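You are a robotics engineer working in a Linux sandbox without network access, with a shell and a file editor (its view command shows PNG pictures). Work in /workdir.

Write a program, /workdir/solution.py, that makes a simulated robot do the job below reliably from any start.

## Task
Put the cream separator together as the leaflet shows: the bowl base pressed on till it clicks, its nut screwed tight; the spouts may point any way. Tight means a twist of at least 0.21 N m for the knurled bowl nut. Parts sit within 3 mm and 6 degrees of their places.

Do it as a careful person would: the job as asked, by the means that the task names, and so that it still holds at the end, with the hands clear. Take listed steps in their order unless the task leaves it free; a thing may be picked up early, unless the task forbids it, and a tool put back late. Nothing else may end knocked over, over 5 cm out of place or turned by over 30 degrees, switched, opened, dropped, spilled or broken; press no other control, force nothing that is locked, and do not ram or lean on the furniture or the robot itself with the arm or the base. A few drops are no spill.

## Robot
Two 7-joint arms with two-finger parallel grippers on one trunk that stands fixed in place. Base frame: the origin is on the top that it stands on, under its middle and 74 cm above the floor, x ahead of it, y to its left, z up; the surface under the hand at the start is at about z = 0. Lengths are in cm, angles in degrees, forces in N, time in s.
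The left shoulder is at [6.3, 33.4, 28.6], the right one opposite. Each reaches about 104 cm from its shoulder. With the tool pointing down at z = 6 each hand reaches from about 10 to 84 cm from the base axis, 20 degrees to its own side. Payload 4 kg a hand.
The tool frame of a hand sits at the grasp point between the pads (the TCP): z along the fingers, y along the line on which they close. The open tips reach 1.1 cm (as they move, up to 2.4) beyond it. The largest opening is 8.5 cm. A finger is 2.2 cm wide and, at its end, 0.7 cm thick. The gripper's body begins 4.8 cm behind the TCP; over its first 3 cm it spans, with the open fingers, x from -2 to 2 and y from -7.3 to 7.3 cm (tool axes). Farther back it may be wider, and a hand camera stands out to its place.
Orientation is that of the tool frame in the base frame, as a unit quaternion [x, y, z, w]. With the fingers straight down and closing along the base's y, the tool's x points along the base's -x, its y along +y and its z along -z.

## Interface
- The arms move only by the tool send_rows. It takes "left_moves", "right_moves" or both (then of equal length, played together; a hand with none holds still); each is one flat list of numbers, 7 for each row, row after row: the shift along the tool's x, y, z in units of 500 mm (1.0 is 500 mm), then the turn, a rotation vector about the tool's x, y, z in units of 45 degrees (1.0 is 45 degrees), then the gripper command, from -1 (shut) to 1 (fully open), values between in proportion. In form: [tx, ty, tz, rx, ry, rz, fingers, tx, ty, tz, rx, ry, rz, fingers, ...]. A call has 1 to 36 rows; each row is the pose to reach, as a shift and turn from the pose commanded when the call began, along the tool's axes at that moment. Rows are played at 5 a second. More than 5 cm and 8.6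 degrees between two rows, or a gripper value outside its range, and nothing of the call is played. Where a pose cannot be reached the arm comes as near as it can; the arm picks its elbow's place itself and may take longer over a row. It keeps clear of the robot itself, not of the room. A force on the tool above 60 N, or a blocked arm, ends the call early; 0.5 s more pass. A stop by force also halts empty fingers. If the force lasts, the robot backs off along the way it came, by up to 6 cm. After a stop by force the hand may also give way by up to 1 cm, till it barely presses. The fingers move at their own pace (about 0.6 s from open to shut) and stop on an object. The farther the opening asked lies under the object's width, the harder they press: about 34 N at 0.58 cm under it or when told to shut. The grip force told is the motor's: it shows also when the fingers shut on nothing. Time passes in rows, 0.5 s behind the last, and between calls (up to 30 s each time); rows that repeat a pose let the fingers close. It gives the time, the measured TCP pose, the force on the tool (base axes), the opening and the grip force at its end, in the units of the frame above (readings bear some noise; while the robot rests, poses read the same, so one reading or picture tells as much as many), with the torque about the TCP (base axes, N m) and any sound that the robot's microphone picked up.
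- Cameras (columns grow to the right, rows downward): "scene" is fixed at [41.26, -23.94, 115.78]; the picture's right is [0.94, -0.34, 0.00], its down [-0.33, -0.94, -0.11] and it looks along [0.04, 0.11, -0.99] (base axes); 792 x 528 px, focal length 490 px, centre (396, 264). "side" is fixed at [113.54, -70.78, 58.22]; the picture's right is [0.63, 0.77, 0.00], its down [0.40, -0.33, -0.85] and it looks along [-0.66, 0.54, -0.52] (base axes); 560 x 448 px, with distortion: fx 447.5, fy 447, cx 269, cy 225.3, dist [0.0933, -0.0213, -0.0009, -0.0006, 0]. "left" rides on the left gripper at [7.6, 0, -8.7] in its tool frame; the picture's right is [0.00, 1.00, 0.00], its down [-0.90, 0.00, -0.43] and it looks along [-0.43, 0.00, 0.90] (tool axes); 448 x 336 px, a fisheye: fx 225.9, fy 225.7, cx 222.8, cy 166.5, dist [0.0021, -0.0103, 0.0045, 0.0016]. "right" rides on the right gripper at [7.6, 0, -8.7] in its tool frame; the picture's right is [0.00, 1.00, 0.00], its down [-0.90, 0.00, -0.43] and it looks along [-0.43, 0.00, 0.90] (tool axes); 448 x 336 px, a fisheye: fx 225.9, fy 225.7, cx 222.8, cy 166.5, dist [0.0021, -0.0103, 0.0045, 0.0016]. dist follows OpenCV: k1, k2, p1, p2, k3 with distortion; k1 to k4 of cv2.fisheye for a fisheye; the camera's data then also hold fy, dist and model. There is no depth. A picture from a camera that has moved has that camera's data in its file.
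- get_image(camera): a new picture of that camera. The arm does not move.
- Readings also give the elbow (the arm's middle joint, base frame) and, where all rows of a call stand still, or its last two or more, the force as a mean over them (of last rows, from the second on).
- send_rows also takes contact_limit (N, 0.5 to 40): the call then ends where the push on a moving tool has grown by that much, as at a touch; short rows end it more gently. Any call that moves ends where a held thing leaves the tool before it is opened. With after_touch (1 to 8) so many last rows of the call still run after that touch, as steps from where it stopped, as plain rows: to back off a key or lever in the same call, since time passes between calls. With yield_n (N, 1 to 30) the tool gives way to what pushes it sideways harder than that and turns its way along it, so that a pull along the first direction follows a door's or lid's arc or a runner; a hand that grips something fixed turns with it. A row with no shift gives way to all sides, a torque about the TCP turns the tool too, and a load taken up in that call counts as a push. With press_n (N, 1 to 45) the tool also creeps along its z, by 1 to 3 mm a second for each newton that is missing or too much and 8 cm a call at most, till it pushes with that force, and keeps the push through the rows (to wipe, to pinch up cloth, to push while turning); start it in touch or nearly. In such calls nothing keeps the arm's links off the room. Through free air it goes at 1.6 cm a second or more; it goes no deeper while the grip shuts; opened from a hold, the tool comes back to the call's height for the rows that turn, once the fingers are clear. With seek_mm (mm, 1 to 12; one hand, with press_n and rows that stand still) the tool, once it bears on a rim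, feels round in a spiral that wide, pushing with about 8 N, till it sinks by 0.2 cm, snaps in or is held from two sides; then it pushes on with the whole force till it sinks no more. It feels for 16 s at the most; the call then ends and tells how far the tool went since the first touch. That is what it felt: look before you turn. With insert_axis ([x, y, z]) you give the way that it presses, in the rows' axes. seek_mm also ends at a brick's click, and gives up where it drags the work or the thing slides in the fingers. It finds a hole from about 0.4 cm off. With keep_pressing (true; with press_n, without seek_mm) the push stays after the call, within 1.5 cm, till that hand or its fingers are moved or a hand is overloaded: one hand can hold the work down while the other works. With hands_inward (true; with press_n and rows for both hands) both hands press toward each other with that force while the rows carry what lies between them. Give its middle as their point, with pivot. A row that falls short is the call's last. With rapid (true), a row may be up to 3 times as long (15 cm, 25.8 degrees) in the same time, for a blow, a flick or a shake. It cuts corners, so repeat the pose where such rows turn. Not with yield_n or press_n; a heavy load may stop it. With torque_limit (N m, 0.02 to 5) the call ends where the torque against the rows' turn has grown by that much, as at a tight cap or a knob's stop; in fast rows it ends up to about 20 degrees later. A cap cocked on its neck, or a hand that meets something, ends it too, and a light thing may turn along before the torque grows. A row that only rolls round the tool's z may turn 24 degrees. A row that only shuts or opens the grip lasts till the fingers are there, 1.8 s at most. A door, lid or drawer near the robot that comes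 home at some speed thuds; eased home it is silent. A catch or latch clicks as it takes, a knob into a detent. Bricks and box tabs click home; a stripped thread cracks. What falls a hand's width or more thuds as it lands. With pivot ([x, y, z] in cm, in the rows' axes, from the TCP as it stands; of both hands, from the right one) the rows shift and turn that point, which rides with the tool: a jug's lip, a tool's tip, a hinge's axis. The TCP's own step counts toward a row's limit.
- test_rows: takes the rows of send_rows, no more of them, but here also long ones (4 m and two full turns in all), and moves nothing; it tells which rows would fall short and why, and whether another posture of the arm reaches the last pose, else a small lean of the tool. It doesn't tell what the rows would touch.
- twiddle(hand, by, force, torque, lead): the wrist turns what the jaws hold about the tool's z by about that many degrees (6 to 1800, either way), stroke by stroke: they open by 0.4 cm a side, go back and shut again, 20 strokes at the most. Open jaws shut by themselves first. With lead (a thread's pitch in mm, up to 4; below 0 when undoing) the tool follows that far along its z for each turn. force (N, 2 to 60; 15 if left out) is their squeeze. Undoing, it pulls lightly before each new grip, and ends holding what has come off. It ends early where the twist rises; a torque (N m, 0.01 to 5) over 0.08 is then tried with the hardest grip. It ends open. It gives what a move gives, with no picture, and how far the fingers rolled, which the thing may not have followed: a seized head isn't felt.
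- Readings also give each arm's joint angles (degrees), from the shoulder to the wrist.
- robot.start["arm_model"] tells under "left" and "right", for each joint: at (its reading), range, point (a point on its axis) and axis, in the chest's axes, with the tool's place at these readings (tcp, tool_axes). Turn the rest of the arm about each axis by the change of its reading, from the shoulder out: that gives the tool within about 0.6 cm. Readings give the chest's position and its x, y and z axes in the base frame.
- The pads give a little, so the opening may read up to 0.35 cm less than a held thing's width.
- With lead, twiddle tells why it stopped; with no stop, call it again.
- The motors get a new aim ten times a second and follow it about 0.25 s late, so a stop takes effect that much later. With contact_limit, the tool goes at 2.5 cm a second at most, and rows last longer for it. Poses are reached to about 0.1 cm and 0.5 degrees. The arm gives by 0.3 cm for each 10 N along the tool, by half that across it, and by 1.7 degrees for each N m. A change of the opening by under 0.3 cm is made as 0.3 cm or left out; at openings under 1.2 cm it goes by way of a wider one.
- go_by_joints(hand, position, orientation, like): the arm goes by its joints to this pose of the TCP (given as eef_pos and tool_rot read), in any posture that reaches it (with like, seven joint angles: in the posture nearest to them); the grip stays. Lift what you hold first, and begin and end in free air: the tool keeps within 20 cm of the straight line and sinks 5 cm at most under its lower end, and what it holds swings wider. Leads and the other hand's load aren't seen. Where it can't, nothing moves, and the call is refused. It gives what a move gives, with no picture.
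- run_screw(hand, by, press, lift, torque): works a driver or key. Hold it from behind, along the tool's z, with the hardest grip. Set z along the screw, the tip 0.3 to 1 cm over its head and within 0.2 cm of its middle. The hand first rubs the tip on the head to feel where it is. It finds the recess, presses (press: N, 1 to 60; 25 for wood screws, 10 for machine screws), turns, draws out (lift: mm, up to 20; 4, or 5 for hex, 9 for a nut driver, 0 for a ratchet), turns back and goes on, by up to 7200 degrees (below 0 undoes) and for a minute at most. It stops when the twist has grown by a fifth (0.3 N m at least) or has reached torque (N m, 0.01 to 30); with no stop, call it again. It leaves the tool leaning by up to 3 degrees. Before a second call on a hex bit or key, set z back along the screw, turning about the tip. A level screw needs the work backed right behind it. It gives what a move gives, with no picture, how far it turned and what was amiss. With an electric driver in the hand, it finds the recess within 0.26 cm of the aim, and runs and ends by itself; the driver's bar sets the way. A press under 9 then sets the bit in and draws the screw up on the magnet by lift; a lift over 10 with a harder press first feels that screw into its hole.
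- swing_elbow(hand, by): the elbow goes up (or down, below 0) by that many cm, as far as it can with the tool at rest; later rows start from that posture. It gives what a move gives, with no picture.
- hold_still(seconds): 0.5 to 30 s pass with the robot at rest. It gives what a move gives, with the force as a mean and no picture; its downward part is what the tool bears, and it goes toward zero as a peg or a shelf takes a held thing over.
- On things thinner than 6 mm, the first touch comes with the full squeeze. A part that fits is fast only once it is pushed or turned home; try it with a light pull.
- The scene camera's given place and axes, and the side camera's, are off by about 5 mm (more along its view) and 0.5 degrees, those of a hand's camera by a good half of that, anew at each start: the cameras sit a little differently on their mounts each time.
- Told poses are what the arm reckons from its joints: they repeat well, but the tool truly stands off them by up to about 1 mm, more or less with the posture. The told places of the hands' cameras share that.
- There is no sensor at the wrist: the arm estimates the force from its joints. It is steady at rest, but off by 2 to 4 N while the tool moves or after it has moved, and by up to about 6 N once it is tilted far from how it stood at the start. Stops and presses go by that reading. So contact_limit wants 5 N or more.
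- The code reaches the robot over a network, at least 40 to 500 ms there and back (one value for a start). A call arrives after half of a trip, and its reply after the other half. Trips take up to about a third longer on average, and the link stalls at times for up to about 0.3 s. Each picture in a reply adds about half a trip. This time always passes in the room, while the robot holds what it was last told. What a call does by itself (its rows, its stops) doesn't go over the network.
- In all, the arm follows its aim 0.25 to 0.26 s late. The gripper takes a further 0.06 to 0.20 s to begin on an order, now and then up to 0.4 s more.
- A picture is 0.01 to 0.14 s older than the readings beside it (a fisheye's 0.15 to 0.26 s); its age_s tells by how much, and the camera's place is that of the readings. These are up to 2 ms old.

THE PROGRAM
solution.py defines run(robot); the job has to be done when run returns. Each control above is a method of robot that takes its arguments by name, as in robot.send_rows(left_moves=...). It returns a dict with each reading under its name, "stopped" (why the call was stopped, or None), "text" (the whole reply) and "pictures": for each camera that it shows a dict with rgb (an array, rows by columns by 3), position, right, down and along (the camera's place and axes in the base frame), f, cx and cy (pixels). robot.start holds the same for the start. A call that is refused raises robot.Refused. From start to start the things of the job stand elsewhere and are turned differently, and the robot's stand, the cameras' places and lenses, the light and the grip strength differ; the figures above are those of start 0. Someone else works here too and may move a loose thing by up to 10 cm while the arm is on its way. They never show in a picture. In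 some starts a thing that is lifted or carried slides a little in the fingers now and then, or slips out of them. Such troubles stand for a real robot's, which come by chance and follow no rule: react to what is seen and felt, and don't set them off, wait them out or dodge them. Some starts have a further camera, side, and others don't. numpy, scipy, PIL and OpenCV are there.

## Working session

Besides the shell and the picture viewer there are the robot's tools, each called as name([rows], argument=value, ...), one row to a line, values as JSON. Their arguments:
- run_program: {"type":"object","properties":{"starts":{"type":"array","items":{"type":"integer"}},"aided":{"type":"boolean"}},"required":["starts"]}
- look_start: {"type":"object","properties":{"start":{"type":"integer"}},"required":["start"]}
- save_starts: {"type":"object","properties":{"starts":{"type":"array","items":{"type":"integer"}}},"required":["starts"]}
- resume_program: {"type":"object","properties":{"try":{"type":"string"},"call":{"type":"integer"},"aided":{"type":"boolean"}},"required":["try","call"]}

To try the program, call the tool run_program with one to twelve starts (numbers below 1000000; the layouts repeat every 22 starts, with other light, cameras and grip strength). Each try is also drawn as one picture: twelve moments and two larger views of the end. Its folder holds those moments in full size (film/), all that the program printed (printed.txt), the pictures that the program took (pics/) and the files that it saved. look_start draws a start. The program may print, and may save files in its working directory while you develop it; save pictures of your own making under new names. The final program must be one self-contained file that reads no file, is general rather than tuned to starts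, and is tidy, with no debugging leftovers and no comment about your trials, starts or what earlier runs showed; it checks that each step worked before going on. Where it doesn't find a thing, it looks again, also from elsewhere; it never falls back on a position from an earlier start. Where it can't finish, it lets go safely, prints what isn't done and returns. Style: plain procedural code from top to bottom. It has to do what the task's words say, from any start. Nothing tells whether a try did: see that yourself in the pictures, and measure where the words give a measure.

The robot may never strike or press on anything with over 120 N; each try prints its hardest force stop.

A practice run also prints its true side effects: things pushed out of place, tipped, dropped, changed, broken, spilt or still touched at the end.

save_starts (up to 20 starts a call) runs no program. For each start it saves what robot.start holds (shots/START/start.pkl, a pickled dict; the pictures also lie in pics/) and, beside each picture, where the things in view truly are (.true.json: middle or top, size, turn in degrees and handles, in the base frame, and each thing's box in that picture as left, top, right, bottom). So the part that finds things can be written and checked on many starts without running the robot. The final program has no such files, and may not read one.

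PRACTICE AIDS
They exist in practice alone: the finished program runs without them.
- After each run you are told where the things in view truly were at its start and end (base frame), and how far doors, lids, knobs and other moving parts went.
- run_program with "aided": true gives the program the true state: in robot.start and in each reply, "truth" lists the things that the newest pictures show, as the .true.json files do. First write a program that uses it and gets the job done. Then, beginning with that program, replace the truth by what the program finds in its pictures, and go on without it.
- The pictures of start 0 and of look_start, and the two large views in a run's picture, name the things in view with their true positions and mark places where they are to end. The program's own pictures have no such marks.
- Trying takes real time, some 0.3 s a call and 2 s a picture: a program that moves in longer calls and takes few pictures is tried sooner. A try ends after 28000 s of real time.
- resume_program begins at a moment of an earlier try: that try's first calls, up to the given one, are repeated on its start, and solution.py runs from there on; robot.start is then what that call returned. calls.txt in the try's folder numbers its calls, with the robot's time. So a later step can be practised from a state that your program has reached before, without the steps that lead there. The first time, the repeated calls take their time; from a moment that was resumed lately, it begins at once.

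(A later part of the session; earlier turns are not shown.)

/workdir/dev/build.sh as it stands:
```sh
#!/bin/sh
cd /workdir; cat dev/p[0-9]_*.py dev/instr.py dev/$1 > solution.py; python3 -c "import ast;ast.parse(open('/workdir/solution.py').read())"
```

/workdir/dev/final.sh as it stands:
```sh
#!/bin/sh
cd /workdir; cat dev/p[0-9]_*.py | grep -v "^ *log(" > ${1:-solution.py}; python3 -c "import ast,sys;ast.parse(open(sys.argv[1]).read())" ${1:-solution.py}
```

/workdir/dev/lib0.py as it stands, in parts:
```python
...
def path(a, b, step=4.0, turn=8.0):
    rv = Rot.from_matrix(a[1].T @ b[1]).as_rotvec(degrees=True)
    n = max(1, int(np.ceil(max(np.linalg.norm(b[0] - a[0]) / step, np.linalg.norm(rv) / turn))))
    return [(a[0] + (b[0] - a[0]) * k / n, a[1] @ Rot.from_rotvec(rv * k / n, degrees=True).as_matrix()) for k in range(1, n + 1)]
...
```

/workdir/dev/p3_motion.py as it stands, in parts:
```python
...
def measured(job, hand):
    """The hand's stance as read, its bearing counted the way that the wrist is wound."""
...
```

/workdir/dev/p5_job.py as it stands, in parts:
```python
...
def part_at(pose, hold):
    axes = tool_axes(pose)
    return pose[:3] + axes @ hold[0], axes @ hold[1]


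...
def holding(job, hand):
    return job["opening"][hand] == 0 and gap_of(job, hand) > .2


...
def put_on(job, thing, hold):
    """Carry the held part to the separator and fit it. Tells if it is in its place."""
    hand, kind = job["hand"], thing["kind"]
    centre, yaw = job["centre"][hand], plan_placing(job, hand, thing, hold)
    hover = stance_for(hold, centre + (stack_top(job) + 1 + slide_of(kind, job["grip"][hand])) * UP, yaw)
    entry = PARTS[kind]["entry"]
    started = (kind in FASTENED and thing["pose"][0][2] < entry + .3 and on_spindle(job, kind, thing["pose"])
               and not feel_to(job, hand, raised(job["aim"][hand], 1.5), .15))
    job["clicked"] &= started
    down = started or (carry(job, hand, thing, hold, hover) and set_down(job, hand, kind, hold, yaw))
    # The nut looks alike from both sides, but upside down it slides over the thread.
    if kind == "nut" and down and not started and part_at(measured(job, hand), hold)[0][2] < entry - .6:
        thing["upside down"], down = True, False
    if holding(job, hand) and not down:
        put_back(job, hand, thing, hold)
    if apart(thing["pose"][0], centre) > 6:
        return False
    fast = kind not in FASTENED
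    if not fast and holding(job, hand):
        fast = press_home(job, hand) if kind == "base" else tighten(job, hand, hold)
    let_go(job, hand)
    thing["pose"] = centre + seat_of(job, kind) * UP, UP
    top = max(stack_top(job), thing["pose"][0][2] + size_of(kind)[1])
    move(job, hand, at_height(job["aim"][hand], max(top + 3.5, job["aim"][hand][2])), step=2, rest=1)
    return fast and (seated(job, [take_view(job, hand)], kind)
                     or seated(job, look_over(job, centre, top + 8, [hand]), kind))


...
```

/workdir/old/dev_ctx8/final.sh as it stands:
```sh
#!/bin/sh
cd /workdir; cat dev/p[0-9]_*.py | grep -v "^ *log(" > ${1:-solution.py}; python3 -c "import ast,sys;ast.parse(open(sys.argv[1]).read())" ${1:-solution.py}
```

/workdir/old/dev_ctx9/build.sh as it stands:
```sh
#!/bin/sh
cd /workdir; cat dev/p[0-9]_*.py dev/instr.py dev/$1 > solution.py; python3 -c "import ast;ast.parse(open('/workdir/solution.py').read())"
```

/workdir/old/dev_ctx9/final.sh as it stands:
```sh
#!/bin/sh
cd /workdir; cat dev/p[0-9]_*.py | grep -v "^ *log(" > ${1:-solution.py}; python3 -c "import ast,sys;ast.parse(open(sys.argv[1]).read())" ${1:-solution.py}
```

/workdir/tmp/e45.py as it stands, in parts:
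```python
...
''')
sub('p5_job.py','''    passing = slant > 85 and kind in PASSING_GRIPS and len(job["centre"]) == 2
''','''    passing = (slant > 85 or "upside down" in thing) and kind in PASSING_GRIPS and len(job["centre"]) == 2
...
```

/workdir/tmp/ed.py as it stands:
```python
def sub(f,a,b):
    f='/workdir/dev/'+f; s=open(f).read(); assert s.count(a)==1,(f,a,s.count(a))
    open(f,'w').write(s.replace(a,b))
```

```bash
cd /workdir; cat dev/p4_finding.py; cat dev/instr.py; cat tmp/lg.sh
```

```text
# ------------------------------------------------------------------ finding things

def around(point, radius):
    x, y = round(float(point[0])), round(float(point[1]))
    return x - radius, x + radius, y - radius, y + radius


def housing_of(job):
    return job["stack"][0]["pose"][0]


def park(job, hand):
    """Take the hand up and out to its own side, where it is in nobody's way."""
    side = 1 if hand == "left" else -1
    home = stance(shoulder_of(job, hand) * (1, 1, 0) + 46 * heading(32 * side) + 39 * UP, 32 * side)
    for attempt in range(3):
        start = job["aim"][hand]
        if np.linalg.norm(start - home) < 3:
            break
        start = stance(start[:3], start[3]) if attempt else start
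        lifted = [at_height(start, max(start[2], z)) for z in (stack_top(job) + 4, 36)]
        move(job, hand, *(within_reach(job, hand, pose) for pose in lifted), home)


def unwind(job, hand):
    """Put the arm into its plain posture, elbow up, if it has wound itself far from that."""
    side = 1 if hand == "right" else -1
    joints = job["reading"][hand + "_joint angles"]
    if abs(joints[2]) < 90 and abs(joints[0] - side * outward(job, hand, job["aim"][hand])) < 90:
        return
    park(job, hand)
    pose = job["aim"][hand]
    offset, full = wrist_offset(job, hand, pose)
    bend = elbow_bend(offset, full)
    pitch = angle_between(unit(offset), UP) - bend / 2
    like = [side * bearing(offset), pitch, 0, bend, 0, 180 - pitch - bend, side * (pose[3] - bearing(offset))]
    command(job, job["robot"].go_by_joints, hand=hand, like=[float(angle) for angle in like],
            position=pose[:3].tolist(), orientation=Rotation.from_matrix(tool_axes(pose)).as_quat().tolist())
    job["aim"][hand] = measured(job, hand)


def take_turn(job, hand):
    """Let this hand work, with the other out of the way."""
    park(job, other_hand(hand))
    job["hand"] = hand
    unwind(job, hand)


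def look_from(job, hand, pose):
    """A picture from this stance, or from above it where something is in the way."""
    job["opening"][hand] = FULL_OPENING
    pose = at_height(pose, max(pose[2], clear_height(hand_points(FULL_OPENING), pose, known_solids(job)) + .5))
    travel(job, hand, tilted_to_reach(job, hand, pose))
    return take_view(job, hand)


def look_over(job, point, height, hands):
    """Pictures of a place from three sides, by the hand that reaches it best."""
    above = point * (1, 1, 0) + height * UP
    hand = max(hands, key=lambda hand: (min(reach_margin(job, hand, stance(above, outward(job, hand, above))), 8)
                                        + 3 * (hand == job["hand"])))
    take_turn(job, hand)
    yaw = outward(job, hand, above)
    return [look_from(job, hand, stance(above - 3 * heading(yaw) + 8 * heading(yaw + turn), yaw))
            for turn in (180, 60, -60)]


def find_housing(views):
    found = [result for view in views for result in find_standing(view, "housing", WHOLE_TABLE, 0)]
    pose, match = max(found, key=lambda result: result[1], default=(None, 0))
    return pose[0] if match > .5 else None


def seen_edges(view, kind, pose):
    points, tangents = visible_edges(view, kind, pose)
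    frame = frame_of(pose[1])
    pixels, normals = pixels_and_normals(view, pose[0] + points @ frame.T, tangents @ frame.T)
    offsets, weights = nearest_edges(view, pixels, normals, 1.5)
    return points, pixels + offsets[:, None] * normals, normals, weights


def calibrate(job, hand):
    """Learn how the hand's camera sits and where the spindle is, from views round the housing."""
    take_turn(job, hand)
    views, edges, housing = [], [], housing_of(job)
    for turn, z, back in ((0, 25, 5), (-90, 17, 5), (-100, 13, 0), (0, 12, 0), (100, 13, 0), (90, 17, 5)):
        yaw = outward(job, hand, housing) + turn
        view = look_from(job, hand, stance(housing + z * UP - back * heading(yaw), yaw))
        for rough, _ in find_standing(view, "housing", around(housing, 14), 0, count=1):
            pose, match = search_pose([view], "housing", rough, [(.4, .2)] * 2 + [(.9, .3)] + [(0, 1)] * 3,
                                      (1, 1, 1, 2, 2, 0), pivot=6)
            if match > .5:
                views.append(view)
                edges.append(seen_edges(view, "housing", pose))
                housing = rough[0] if len(views) == 1 else housing
    if len(views) < 4:
        return

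    def misfit(x):
        errors = [x[:6] / .35]
        for view, (points, pixels, normals, weights) in zip(views, edges):
            remount(view, x[:6])
            errors.append(((project(view, points + (*x[6:], 0)) - pixels) * normals).sum(1) * weights)
        return np.concatenate(errors)

    best = least_squares(misfit, np.r_[np.zeros(6), housing[:2]], loss="cauchy", f_scale=.6).x
    job["mount"][hand], job["centre"][hand] = best[:6], np.r_[best[6:], 0]
    job["stack"][0]["pose"] = job["centre"][hand], UP
    log('calibrated', hand, len(views), best)


def find_pipe(views, thing):
    """Note which way a spout's pipe points, unless that is known and the pictures hide it."""
    kind, pose = thing["kind"], thing["pose"]
    if kind not in PIPES:
        return
    height, mix = PIPES[kind]
    ways, votes = circle(1, 0, 120)[:, None] @ frame_of(pose[1]).T, 0
    spine = pose[0] + np.arange(7, 11.6, .75)[:, None] * ways + height * pose[1]
    for view in views:
        tint = (np.dstack([view["chroma"], view["light"]]) @ mix).astype(np.float32)
        across = 1.6 * unit(np.cross(ways, view["eye"] - spine))
        middle, *sides = (sample(tint, project(view, spine + side * across)) for side in (0, -1, 1))
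        seen = in_sight(view, spine.reshape(-1, 3), [(kind, pose)]).reshape(middle.shape)
        votes = votes + (np.clip((middle - np.max(sides, 0)) / .25, -.15, 1) * seen).mean(1)
    votes = ndimage.gaussian_filter1d(votes, 1, mode="wrap")
    log('pipe', kind, len(views), bearing(ways[np.argmax(votes), 0]), votes.max(), thing.get('pipe'))
    if votes.max() > .3 or "pipe" not in thing:
        thing["pipe"] = bearing(ways[np.argmax(votes), 0])


def shown(view, kind, pose, others=()):
    """Whether enough of the part would be in this picture to judge it."""
    radius, height = SHAPES[kind]["rings"][0]
    spots = pose[0] + circle(radius + .1, height + .1, 16) @ frame_of(pose[1]).T
    return in_sight(view, spots, others).mean() > .7


def overlap(kind, pose, things):
    """Whether a part standing here would take the room of one of these things."""
    return pose[0][2] < 5 and any(
        apart(pose[0], thing["pose"][0]) < .8 * (size_of(kind)[0] + size_of(thing["kind"])[0]) for thing in things)


def survey(job, views):
    """List the loose parts that the views agree on, the likeliest first."""
    stack, guesses, area = solids_of(job["stack"][0]), [], around(housing_of(job), 60)
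    for view in views:
        if "found" not in view:
            view["found"] = {kind: find_standing(view, kind, area, RACK_HEIGHT.get(kind, 0),
                                                 count=ORDER.count(kind) + 3) for kind in PARTS}
            view["maps"].clear()
    for kind in PARTS:
        places = []
        for view in views:
            for pose, match in view["found"][kind]:
                if match > .4 and all(apart(pose[0], other[0]) > 1.2 for other in places):
                    places.append(pose)
        for pose in places:
            fits = [(view, fit_pose([view], kind, pose, LEVEL)) for view in views if shown(view, kind, pose, stack)]
            best = sorted(match_of([view], kind, fit, stack) for view, fit in fits)[-3:]
            guesses.append({"kind": kind, "pose": pose, "match": sum(best) / (len(best) + .3)})
    racked = [guess["pose"][0] for guess in guesses if guess["kind"] == "disc" and guess["match"] > .5]
    for guess in guesses:
        if guess["kind"] == "disc" and all(abs(apart(guess["pose"][0], foot) - PEG_SPACING) > .7 for foot in racked):
            guess["match"] *= .7
    found = []
    for guess in sorted(guesses, key=lambda guess: -guess["match"] - .012 * size_of(guess["kind"])[0]):
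        kind = guess["kind"]
        wanted = sum(other["kind"] == kind for other in found) < ORDER.count(kind)
        if wanted and guess["match"] > .42 and not overlap(kind, guess["pose"], found + job["stack"]):
            find_pipe(views, guess)
            found.append(guess)
    job["loose"] = found
    job["pegs"] = [("peg", (thing["pose"][0] * (1, 1, 0), UP)) for thing in found if thing["kind"] == "disc"]
    log('survey', len(found), [(t['kind'], t['pose'][0][:2].round(1).tolist(), round(t['match'], 2)) for t in found])


def table_ends(job):
    """The middles of the two groups of parts, on either side of the housing."""
    offsets = [(thing["pose"][0] - housing_of(job)) * (1, 1, 0) for thing in job["loose"]]
    way = np.linalg.svd(offsets + [(0, 30, 0)])[2][0]
    groups = [[24 * side] + [offset for offset in offsets if offset @ side > 0] for side in (way, -way)]
    return [housing_of(job) + np.mean(group, 0) for group in groups]


def get_bearings(job):
    """Find the housing and the parts, and calibrate the hands' cameras. Tells if that worked."""
    views = [view_from(job, camera, picture) for camera, picture in job["reading"]["pictures"].items()]
    for hand in HANDS:
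        park(job, hand)
    views.insert(0, take_view(job, "scene"))
    housing = find_housing(views)
    for y in (0, -25, 25):
        if housing is None:
            housing = find_housing(look_over(job, np.array([42.0, y, 0]), 34, HANDS))
    if housing is None:
        return False
    job["stack"].append({"kind": "housing", "pose": (housing, UP)})
    survey(job, views)
    for hand in HANDS * 2:
        if hand not in job["centre"]:
            calibrate(job, hand)
    if not job["centre"]:
        return False
    views = views[:1]
    job["ends"] = table_ends(job)
    for point in job["ends"]:
        views = look_over(job, point, 32, job["centre"]) + views
    survey(job, views)
    if len(job["loose"]) < len(ORDER):
        survey(job, look_over(job, housing, 32, job["centre"]) + views)
    job["places"] = [thing["pose"][0] * (1, 1, 0) for thing in job["stack"] + job["loose"]]
    return True


def spot(job, view, thing, radius):
    """Look for a standing part within radius of where it was, and note where it is."""
    kind, foot = thing["kind"], thing["pose"][0]
    others = [other for other in job["loose"] + job["stack"][:1] if other is not thing]
    found = [search_pose([view], kind, thing["pose"], [(.8, .2)] * 2 + [(0, 1)] * 4, LEVEL)]
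    if found[0][1] < .68:
        nearby = find_standing(view, kind, around(foot, radius + 9), foot[2], .2, 8)
        found += [(pose, match - .05) for pose, match in nearby]
    log('spot', kind, foot, [(p[0], round(m, 2)) for p, m in found[:3]])
    found = [(pose, match) for pose, match in found
             if match > .5 and apart(pose[0], foot) < radius and not overlap(kind, pose, others)]
    if found:
        thing["pose"] = max(found, key=lambda result: result[1])[0]
        find_pipe([view], thing)
    return bool(found)


def check_neighbours(job, view, thing):
    """Follow any other part in this picture that has been moved."""
    for other in job["loose"]:
        kind, pose = other["kind"], other["pose"]
        if other is not thing and not other.get("fallen") and apart(pose[0], view["eye"]) < 25:
            hiding = [solid for solid in known_solids(job, other) if solid[0] != "disc"]
            if shown(view, kind, pose, hiding) and match_of([view], kind, fit_pose([view], kind, pose, LEVEL)) < .4:
                spot(job, view, other, 11)


def on_spindle(job, kind, pose):
    return is_upright(kind, pose[1]) and apart(pose[0], housing_of(job)) < .45 and pose[0][2] > 5


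def settled(job, kind, pose):
    """The pose, set square if the part stands on the spindle, the table, the board or the rack, else None."""
    if on_spindle(job, kind, pose):
        return housing_of(job) + pose[0][2] * UP, UP
    levels = [0, BOARD_HEIGHT, RACK_HEIGHT.get(kind, 0)]
    level = min(levels, key=lambda level: abs(level - pose[0][2]))
    if is_upright(kind, pose[1]) and abs(level - pose[0][2]) < .5:
        return np.r_[pose[0][:2], level], UP
    return None


def can_rest(job, thing, pose):
    """Whether the part could lie so: not inside another, and on the table or borne round its middle."""
    kind = thing["kind"]
    points = surface_points(kind, pose)
    gaps = clearances(points, obstacles(job, thing))
    if on_spindle(job, kind, pose):
        return gaps.min() > -.7 and pose[0][2] < max(stack_top(job), PARTS[kind]["seat"]) + .5
    if gaps.min() < -.5 or np.mean(gaps < 0) > .15 or points[:, 2].min() < -.7:
        return False
    contacts = (points[gaps < .7] - points.mean(0)) @ circle(1, 0, 8).T
    return points[:, 2].min() < RACK_HEIGHT["disc"] + .5 or contacts.max(0, initial=-9).min() > -.5


def likeliest_pose(job, views, thing, area):
    """Where in the area these views show the part best, in whatever way it lies, and the match."""
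    kind, known = thing["kind"], known_solids(job, thing)

    def neighbours(place):
        return [(other, pose) for other, pose in known if apart(pose[0], place) < 9 + size_of(other)[0]]

    def judged(pose):
        twin = any(other == kind and np.linalg.norm(pose[0] - foot) < .3 + (foot[2] < 5) for other, (foot, _) in known)
        if twin or not can_rest(job, thing, pose):
            return pose, 0.0
        near = neighbours(pose[0])
        match = match_of(views, kind, pose, near)
        match *= .8 ** sum(np.linalg.norm(pose[0] - foot) < 2 for foot in thing.get("not at", ()))
        # A part that is upside down shows few edges, and they all fit the upright part too.
        match *= .93 if pose[1][2] < -.8 else 1
        match *= min(sum(len(visible_edges(view, kind, pose, near)[0]) for view in views) / 70, 1)
        return pose, match * (stands_out(views, kind, pose, known) ** .5 if colour_of(kind) == "steel" else 1)

    others = [other for other in job["loose"] + job["stack"][:1] if other is not thing]
    results = [(thing["pose"], 0.0)]
    for level in {0, RACK_HEIGHT.get(kind, 0)}:
        for view in views:
            for pose, match in find_standing(view, kind, area, level, count=6):
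                if match > .45 and not overlap(kind, pose, others):
                    for _ in range(2):
                        pose = fit_pose(views, kind, pose, ANY_WAY, others=neighbours(pose[0]))
                    results.append(judged(pose))
    places = list(coloured_places(views, kind, area, max(9, stack_top(job) + 3), known, 7))
    if apart(thing["pose"][0], housing_of(job)) < 8:
        heights = np.arange(stack_top(job), PARTS[kind]["seat"] - 2, -2.5) + size_of(kind)[1] * .45
        places[2:2] = [housing_of(job) + height * UP for height in heights]
    for place in places:
        if max(match for _, match in results) < .68:
            results += map(judged, find_fallen(views, kind, place, neighbours(place)))
    log('likeliest', kind, [(p[0], p[1], round(m, 2)) for p, m in sorted(results, key=lambda r: -r[1])[:3]])
    return max(results, key=lambda result: result[1])


def look_at(job, point, height):
    """Pictures of a place, taken from farther out if the separator overhangs it."""
    away = (point - housing_of(job)) * (1, 1, 0)
    if stack_top(job) > point[2] + 15 and 5 < np.linalg.norm(away) < 17:
        point = housing_of(job) + 17 * unit(away)
    return look_over(job, point, max(height, point[2] + 13), job["centre"])


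def find_again(job, thing):
    """Look for a part that isn't where it was: round that place, then over the whole table."""
    kind = thing["kind"]
    places = [(thing["pose"][0], 20, 20), (housing_of(job), 32, 30)] + [(end, 32, 30) for end in job["ends"]]
    for point, height, radius in places:
        views = look_at(job, point, height)
        pose, match = likeliest_pose(job, views, thing, around(point, radius))
        if match > .42 and (height > 20 or apart(pose[0], point) > 7):
            views = look_at(job, pose[0], 20)
            pose, match = likeliest_pose(job, views, thing, around(pose[0], 8))
        if match > .47:
            if kind == "nut" and pose[1][2] < 0:
                pose = flipped(kind, pose)
            standing = settled(job, kind, pose)
            thing.update(pose=standing or pose, fallen=standing is None, views=views)
            find_pipe(views, thing)
            return True
    return False


import pickle, time, copy
np.set_printoptions(suppress=True, precision=2, linewidth=400)
LOG = open("log.txt", "a")
def log(*a): print(*a, file=LOG, flush=True)
DEV = dict(n=0, tag='cal')
_command = command
def command(job, control, **k):
    s=_command(job, control, **k)
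    if s=='refused':
        log('REFUSED', k); return s
    DEV['n']+=1; r=job['reading']
    h=DEV.get('mover') or job['hand']
    extra=[l for l in r['text'].split('\n') if not l.startswith(('left_','right_','time_s','chest','left joints','right joints','truth'))]
    extra=[e.replace("the force on the tool changed by as much as was asked; the commanded pose now lies on the row's line, as far along as the tool got",'touch') for e in extra]
    log('  #%d t=%.1f %s'%(DEV['n'],r['time_s'],h[0]), measured(job,h),'F',r[h+'_force'],'T',r[h+'_wrist_torque'],'gap',r[h+'_finger_gap'],r[h+'_gripper_force'],'J',np.round(r[h+'_joint angles']).astype(int),extra or '')
    return s
_move = move
def move(job, hand, *a, **k):
    DEV['mover']=hand
    s=_move(job, hand, *a, **k)
    if s=='fell short': log('  SHORT', hand, a[-1] if a else '')
    return s
def slim(things): return [{k:v for k,v in t.items() if k!='views'} for t in things]
def take_view(job, camera):
    r = job["robot"].get_image(camera=camera); DEV['n']+=1
    v = view_from(job, camera, r["pictures"][camera]); DEV['truth']=r.get('truth')
    pickle.dump(dict(pic=r['pictures'][camera],tool=v['tool'],gap=gap_of(job,camera) if camera in HANDS else None,balance=job['balance'][camera],mount=job['mount'].get(camera,np.zeros(6)),truth=r.get('truth'),stack=slim(job['stack']),loose=slim(job['loose']),centre=job['centre'],pegs=job['pegs']),open('v%03d_%s_%s.pkl'%(DEV['n'],camera,DEV['tag'].replace(' ','')),'wb'))
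    if r.get('truth') and camera in HANDS and v['tool'] is not None and job['opening'][camera]<.1:
        t,R=v['tool']
        near=min(r['truth'],key=lambda x:np.linalg.norm(np.array(x['centre'])-t))
        log('   true in tool',near['name'],(np.array(near['centre'])-t)@R,'tilt',near['tilt'],near['centre'])
    return v
_fit_part = fit_part
def fit_part(job, kind):
    DEV['tag']=kind; DEV['job']=job
    return _fit_part(job, kind)
_run = run
def run(robot):
    try: _run(robot)
    except Exception:
        import traceback; log(traceback.format_exc()); print('CRASH')
    job = DEV.get('job')
    if job:
        DEV['tag']='end'; take_view(job,'scene')
        log('END', [t['kind'] for t in job['stack']][-1], len(job['stack'])-1, 'cpu %.0f' % time.process_time(), 'rss', __import__('resource').getrusage(0).ru_maxrss//1000)
_check_hold = check_hold
def check_hold(job, hand, kind, hold):
    new = _check_hold(job, hand, kind, hold)
    pickle.dump(dict(kind=kind,hold=hold,new=new,grip=job['grip'][hand],view='v%03d_%s_%s.pkl'%(DEV['n'],hand,DEV['tag'].replace(' ',''))),open('h%03d.pkl'%DEV['n'],'wb'))
    return new
#!/bin/sh
# compact log view
grep -v "^TEST\|^{'" | sed "s/array//g; s/ T \[[^]]*\]//; s/  */ /g; s/stopped in row \([0-9]*\) ([a-z]* hand): /row\1 /; s/; the commanded pose is now the measured one//" | cut -c1-${1:-190}
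```

```bash
cd /workdir; cat tmp/ed.py; python3 - <<'E'
import sys; sys.path.insert(0,'tmp')
from ed import sub
sub('p5_job.py','''    if kind == "nut" and down and not started and part_at(measured(job, hand), hold)[0][2] < entry - .6:
        thing["upside down"], down = True, False
''','''    sunk = holding(job, hand) and part_at(measured(job, hand), hold)[0][2] < entry - .6
    if kind == "nut" and down and sunk and not started:
        thing["upside down"], down = True, False
''')
E
sh dev/build.sh e8.py; ls runs | tail -8
```

```text
def sub(f,a,b):
    f='/workdir/dev/'+f; s=open(f).read(); assert s.count(a)==1,(f,a,s.count(a))
    open(f,'w').write(s.replace(a,b))
028_start168
028_start169
029_start163
029_start167
030_start167
031_start167
032_start167
033_start167
```

resume_program(try="028_start167", call=311, aided=true)

```text
start 167: the program ran to its end; ended at 840 s after 83 calls; force stops 0; side effects: none; picture: runs/034_start167/film.png
truly, at the start (base frame, cm): bowl distributor middle [38.0, -53.7, 3.0], turned 77.0 degrees; bowl disc middle [54.3, -67.8, 3.5], turned 90.0 degrees; bowl disc middle [54.3, -60.3, 3.5], turned 90.0 degrees; bowl disc middle [54.3, -52.8, 3.5], turned 90.0 degrees; bowl disc middle [54.3, -45.3, 3.5], turned 90.0 degrees; bowl disc middle [46.7, -67.8, 3.5], turned 90.0 degrees; bowl disc middle [46.7, -60.3, 3.5], turned 90.0 degrees; bowl disc middle [46.7, -52.8, 3.5], turned 90.0 degrees; necked disc middle [30.9, -63.0, 1.7], turned 53.0 degrees; bowl hood middle [36.7, -76.5, 3.9], turned 113.0 degrees; skim milk spout middle [54.5, -20.5, 3.7], turned -103.0 degrees; cream spout middle [50.6, 6.3, 2.4], turned -87.0 degrees; float chamber middle [24.4, -17.2, 1.7], turned 99.0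 degrees; milk float middle [50.8, -36.7, 1.2], turned 87.0 degrees; milk tank middle [27.1, 3.7, 3.6], turned 86.0 degrees; tap plug middle [46.7, -45.3, 5.1], turned 90.0 degrees
truly, at the end (base frame, cm): bowl hood middle [41.0, -29.9, 11.6], turned 176.0 degrees; skim milk spout middle [54.5, -20.5, 3.7], turned -103.0 degrees; cream spout middle [50.6, 6.3, 2.4], turned -87.0 degrees; float chamber middle [24.4, -17.2, 1.7], turned 99.0 degrees; milk float middle [50.8, -36.7, 1.2], turned 87.0 degrees; milk tank middle [27.1, 3.7, 3.6], turned 86.0 degrees; tap plug middle [46.7, -45.3, 5.1], turned 90.0 degrees; bowl base middle [41.0, -30.0, 11.7], turned 83.0 degrees; knurled bowl nut middle [41.0, -30.0, 16.1], turned -123.0 degrees; oak stave middle [48.0, 80.5, 6.1], turned 90.0 degrees; oak stave middle [40.0, 80.5, 6.1], turned 90.0 degrees; oak stave middle [48.0, 87.5, 6.1], turned 90.0 degrees; oak stave middle [40.0, 87.5, 6.1], turned 90.0 degrees; separator leaflet middle [11.7, -63.2, 13.3], turned 96.0 degrees
True
```

```bash
cd /workdir; cat runs/034_start167/log.txt | tmp/lg.sh 170 | grep -v "^ #" | head -60
```

```text
== fit nut 0
 true in tool knurled bowl nut [-0.01 0.01 2.08] tilt 178 [41.1, -30.0, 19.2]
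steady nut [-0. -0.03 -0. ] match 0.80
hold nut (([0. , 0. , 2.67]), ([-0., -0., -1.])) shift [-0. -0.03 -0. ] turn 0.0 match 0.80
down nut 0 False (([ 41.01, -30.03, 15.68]), ([0., 0., 1.])) rest 16.7
== fit nut 1
likeliest nut [(([ 58.08, -34.29, -0.01]), ([-0.1 , -0.02, 0.99]), 0.86), (([ 58.08, -34.29, -0.01]), ([-0.1 , -0.02, 0.99]), 0.86), (([ 58.08, -34.29, -0.01]), ([-0.1 , 
plan nut right [-0.83 0. 0. ] passing 5.4
spot nut [ 58.08 -34.29 0. ] [(([ 57.95, -34.31, 0. ]), 0.88)]
plan nut right [-0.86 0. 0. ] passing 5.4
spot nut [ 57.95 -34.31 0. ] [(([ 57.96, -34.33, 0. ]), 0.84)]
 true in tool knurled bowl nut [-0.09 0.01 1.92] tilt 180 [57.9, -34.4, 0.6]
gripped nut [ 57.96 -34.33 0. ] [ 57.92 -34.35 0. ] [0. 0. 1.] 0.83 gap 2.81
 true in tool knurled bowl nut [-0.02 -0.02 1.86] tilt 90 [46.1, -0.2, 42.0]
steady nut [-0. 0.09 0.19] match 0.66
hold nut (([-0.07, -0.05, 1.32]), ([-0., 0., 1.])) shift [-0. 0.09 0.19] turn 0.1 match 0.66
hand over 45 [46.09 -2.07 42.01 -0.16 45. 90.34] [ 46.05 1.91 41.97 -0.49 -45. -90.6 ] (([0. , 0. , 2.65]), ([ 0., 0., -1.]))
 true in tool knurled bowl nut [-0.01 0.13 2. ] tilt 1 [46.1, 1.8, 40.0]
steady nut [-0. 0.13 0.14] match 0.37
hold nut (([-0.05, -0.03, 2.66]), ([-0., 0., -1.])) shift [-0. -0.13 -0.09] turn 12.2 match 0.53
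== fit nut 2
likeliest nut [(([41.37, -6.53, 0.36]), ([-0. , 0.04, 1. ]), 0.91), (([41.37, -6.53, 0.36]), ([-0. , 0.04, 1. ]), 0.91), (([41.37, -6.53, 0.36]), ([-0. , 0.04, 1. ]), 0.9
plan nut right [37.29 0. 0. ] 5.4
spot nut [41.37 -6.53 0. ] [(([41.22, -6.81, 0. ]), 0.88)]
plan nut right [37.12 0. 0. ] 5.9
spot nut [41.22 -6.81 0. ] [(([41.21, -6.78, 0. ]), 0.82)]
 true in tool knurled bowl nut [-0.01 -0.03 1.99] tilt 0 [41.2, -6.8, 0.6]
gripped nut [41.21 -6.78 0. ] [41.2 -6.76 0. ] [0. 0. 1.] 0.82 gap 2.59
 true in tool knurled bowl nut [ 0. -0.08 1.96] tilt 0 [41.0, -30.0, 19.2]
steady nut [-0. -0.01 -0.05] match 0.79
hold nut (([ 0.01, -0.06, 2.59]), ([-0., -0., -1.])) shift [ 0. -0.01 -0.05] turn 0.2 match 0.79
down nut 0 False (([ 41.02, -29.97, 16.7 ]), ([-0., 0., 1.])) rest 16.7
tighten the twist at the wrist rose to the torque asked for 2205.0 1.1999999999999993 1.1999999999999993 1.1899999999999977
seated nut 1 [-0.04 0.04 -0.12] tilt 0.4 match 0.68
[{'name': 'knurled bowl nut', 'centre': [41.0, -30.0, 16.1], 'size': [2.8, 2.8, 1.2], 'yaw': -123.0, 'tilt': 0, 'foot_top_z': [15.5, 16.7]}]
```

View /workdir/runs/034_start167/film.png

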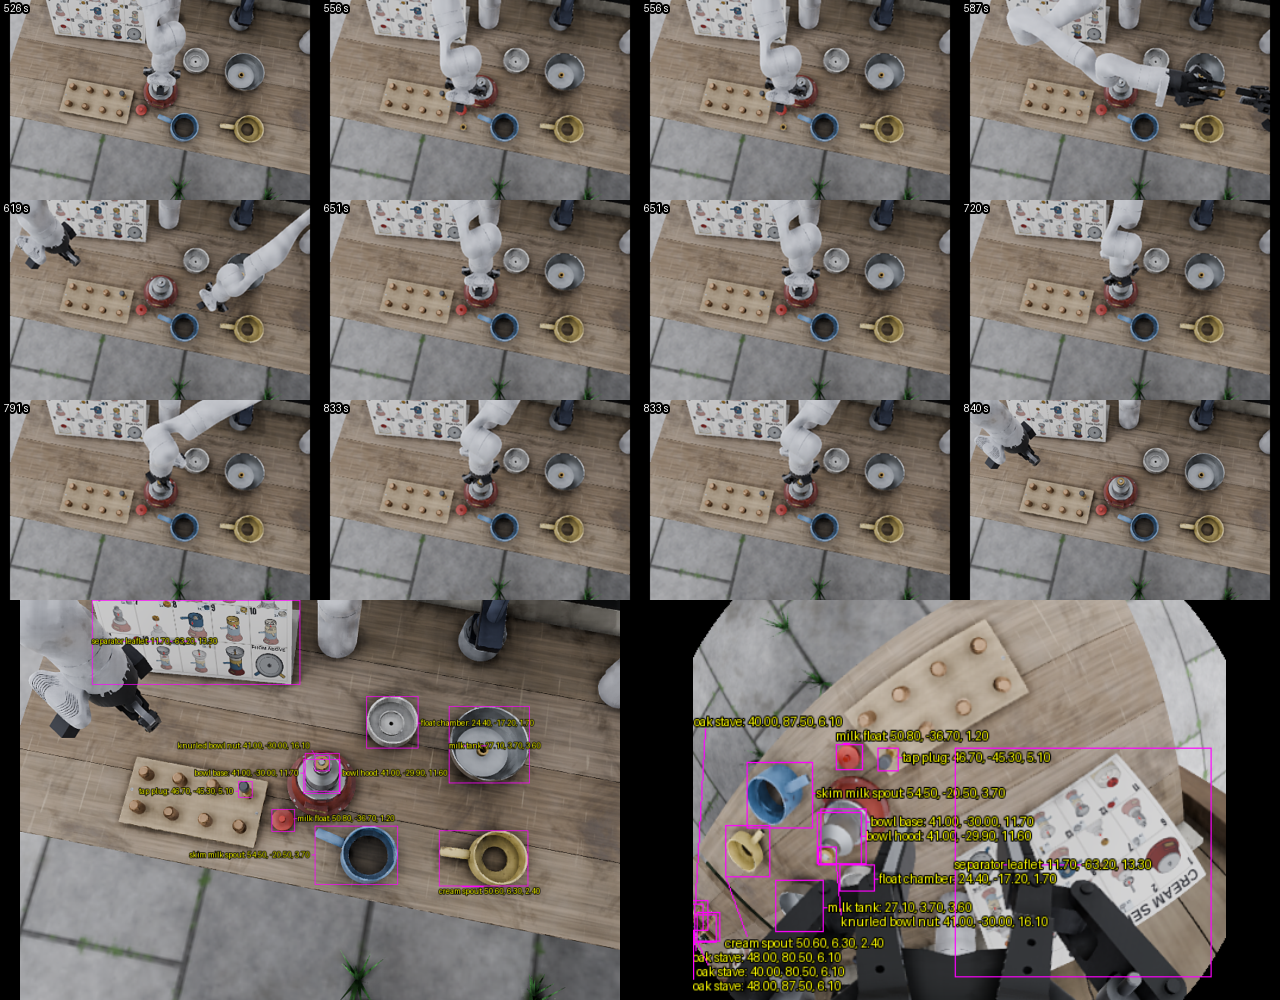

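```bash
cd /workdir; sh dev/final.sh; awk 'length>120' solution.py | head; python3 -m pyflakes solution.py 2>&1 | head; python3 - <<'E'
import ast,re
s=open('/workdir/solution.py').read()
t=ast.parse(s)
for n in t.body:
    names=[]
    if isinstance(n,ast.FunctionDef): names=[n.name]
    if isinstance(n,ast.Assign):
        names=[x.id for tt in n.targets for x in ast.walk(tt) if isinstance(x,ast.Name)]
    for nm in names:
        if len(re.findall(r'\b'+nm+r'\b',s))<2: print('unused',nm)
# unused locals
for n in ast.walk(t):
    if isinstance(n,ast.FunctionDef):
        st={x.id for x in ast.walk(n) if isinstance(x,ast.Name) and isinstance(x.ctx,ast.Store)}|{a.arg for a in n.args.args}
        ld={x.id for x in ast.walk(n) if isinstance(x,ast.Name) and isinstance(x.ctx,ast.Load)}
        u=st-ld-{'_'}
        if u: print(n.name,u)
E
wc -l solution.py; cp solution.py old/final_v3.py; grep -n "log(\|pickle\|open(" solution.py | head
```

```text
python3.13: No module named pyflakes
unused run
1834 solution.py
99:# A spout's pipe: its height, and the mix of log(R/G), log(G/B) and brightness in which it stands out.
104:# Colours as stretches (from, to, width) in log(R/G), log(G/B), with grey at the origin.
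305:    log = np.log(cv2.GaussianBlur(rgb.astype(np.float32), (0, 0), .6) + 8)
```

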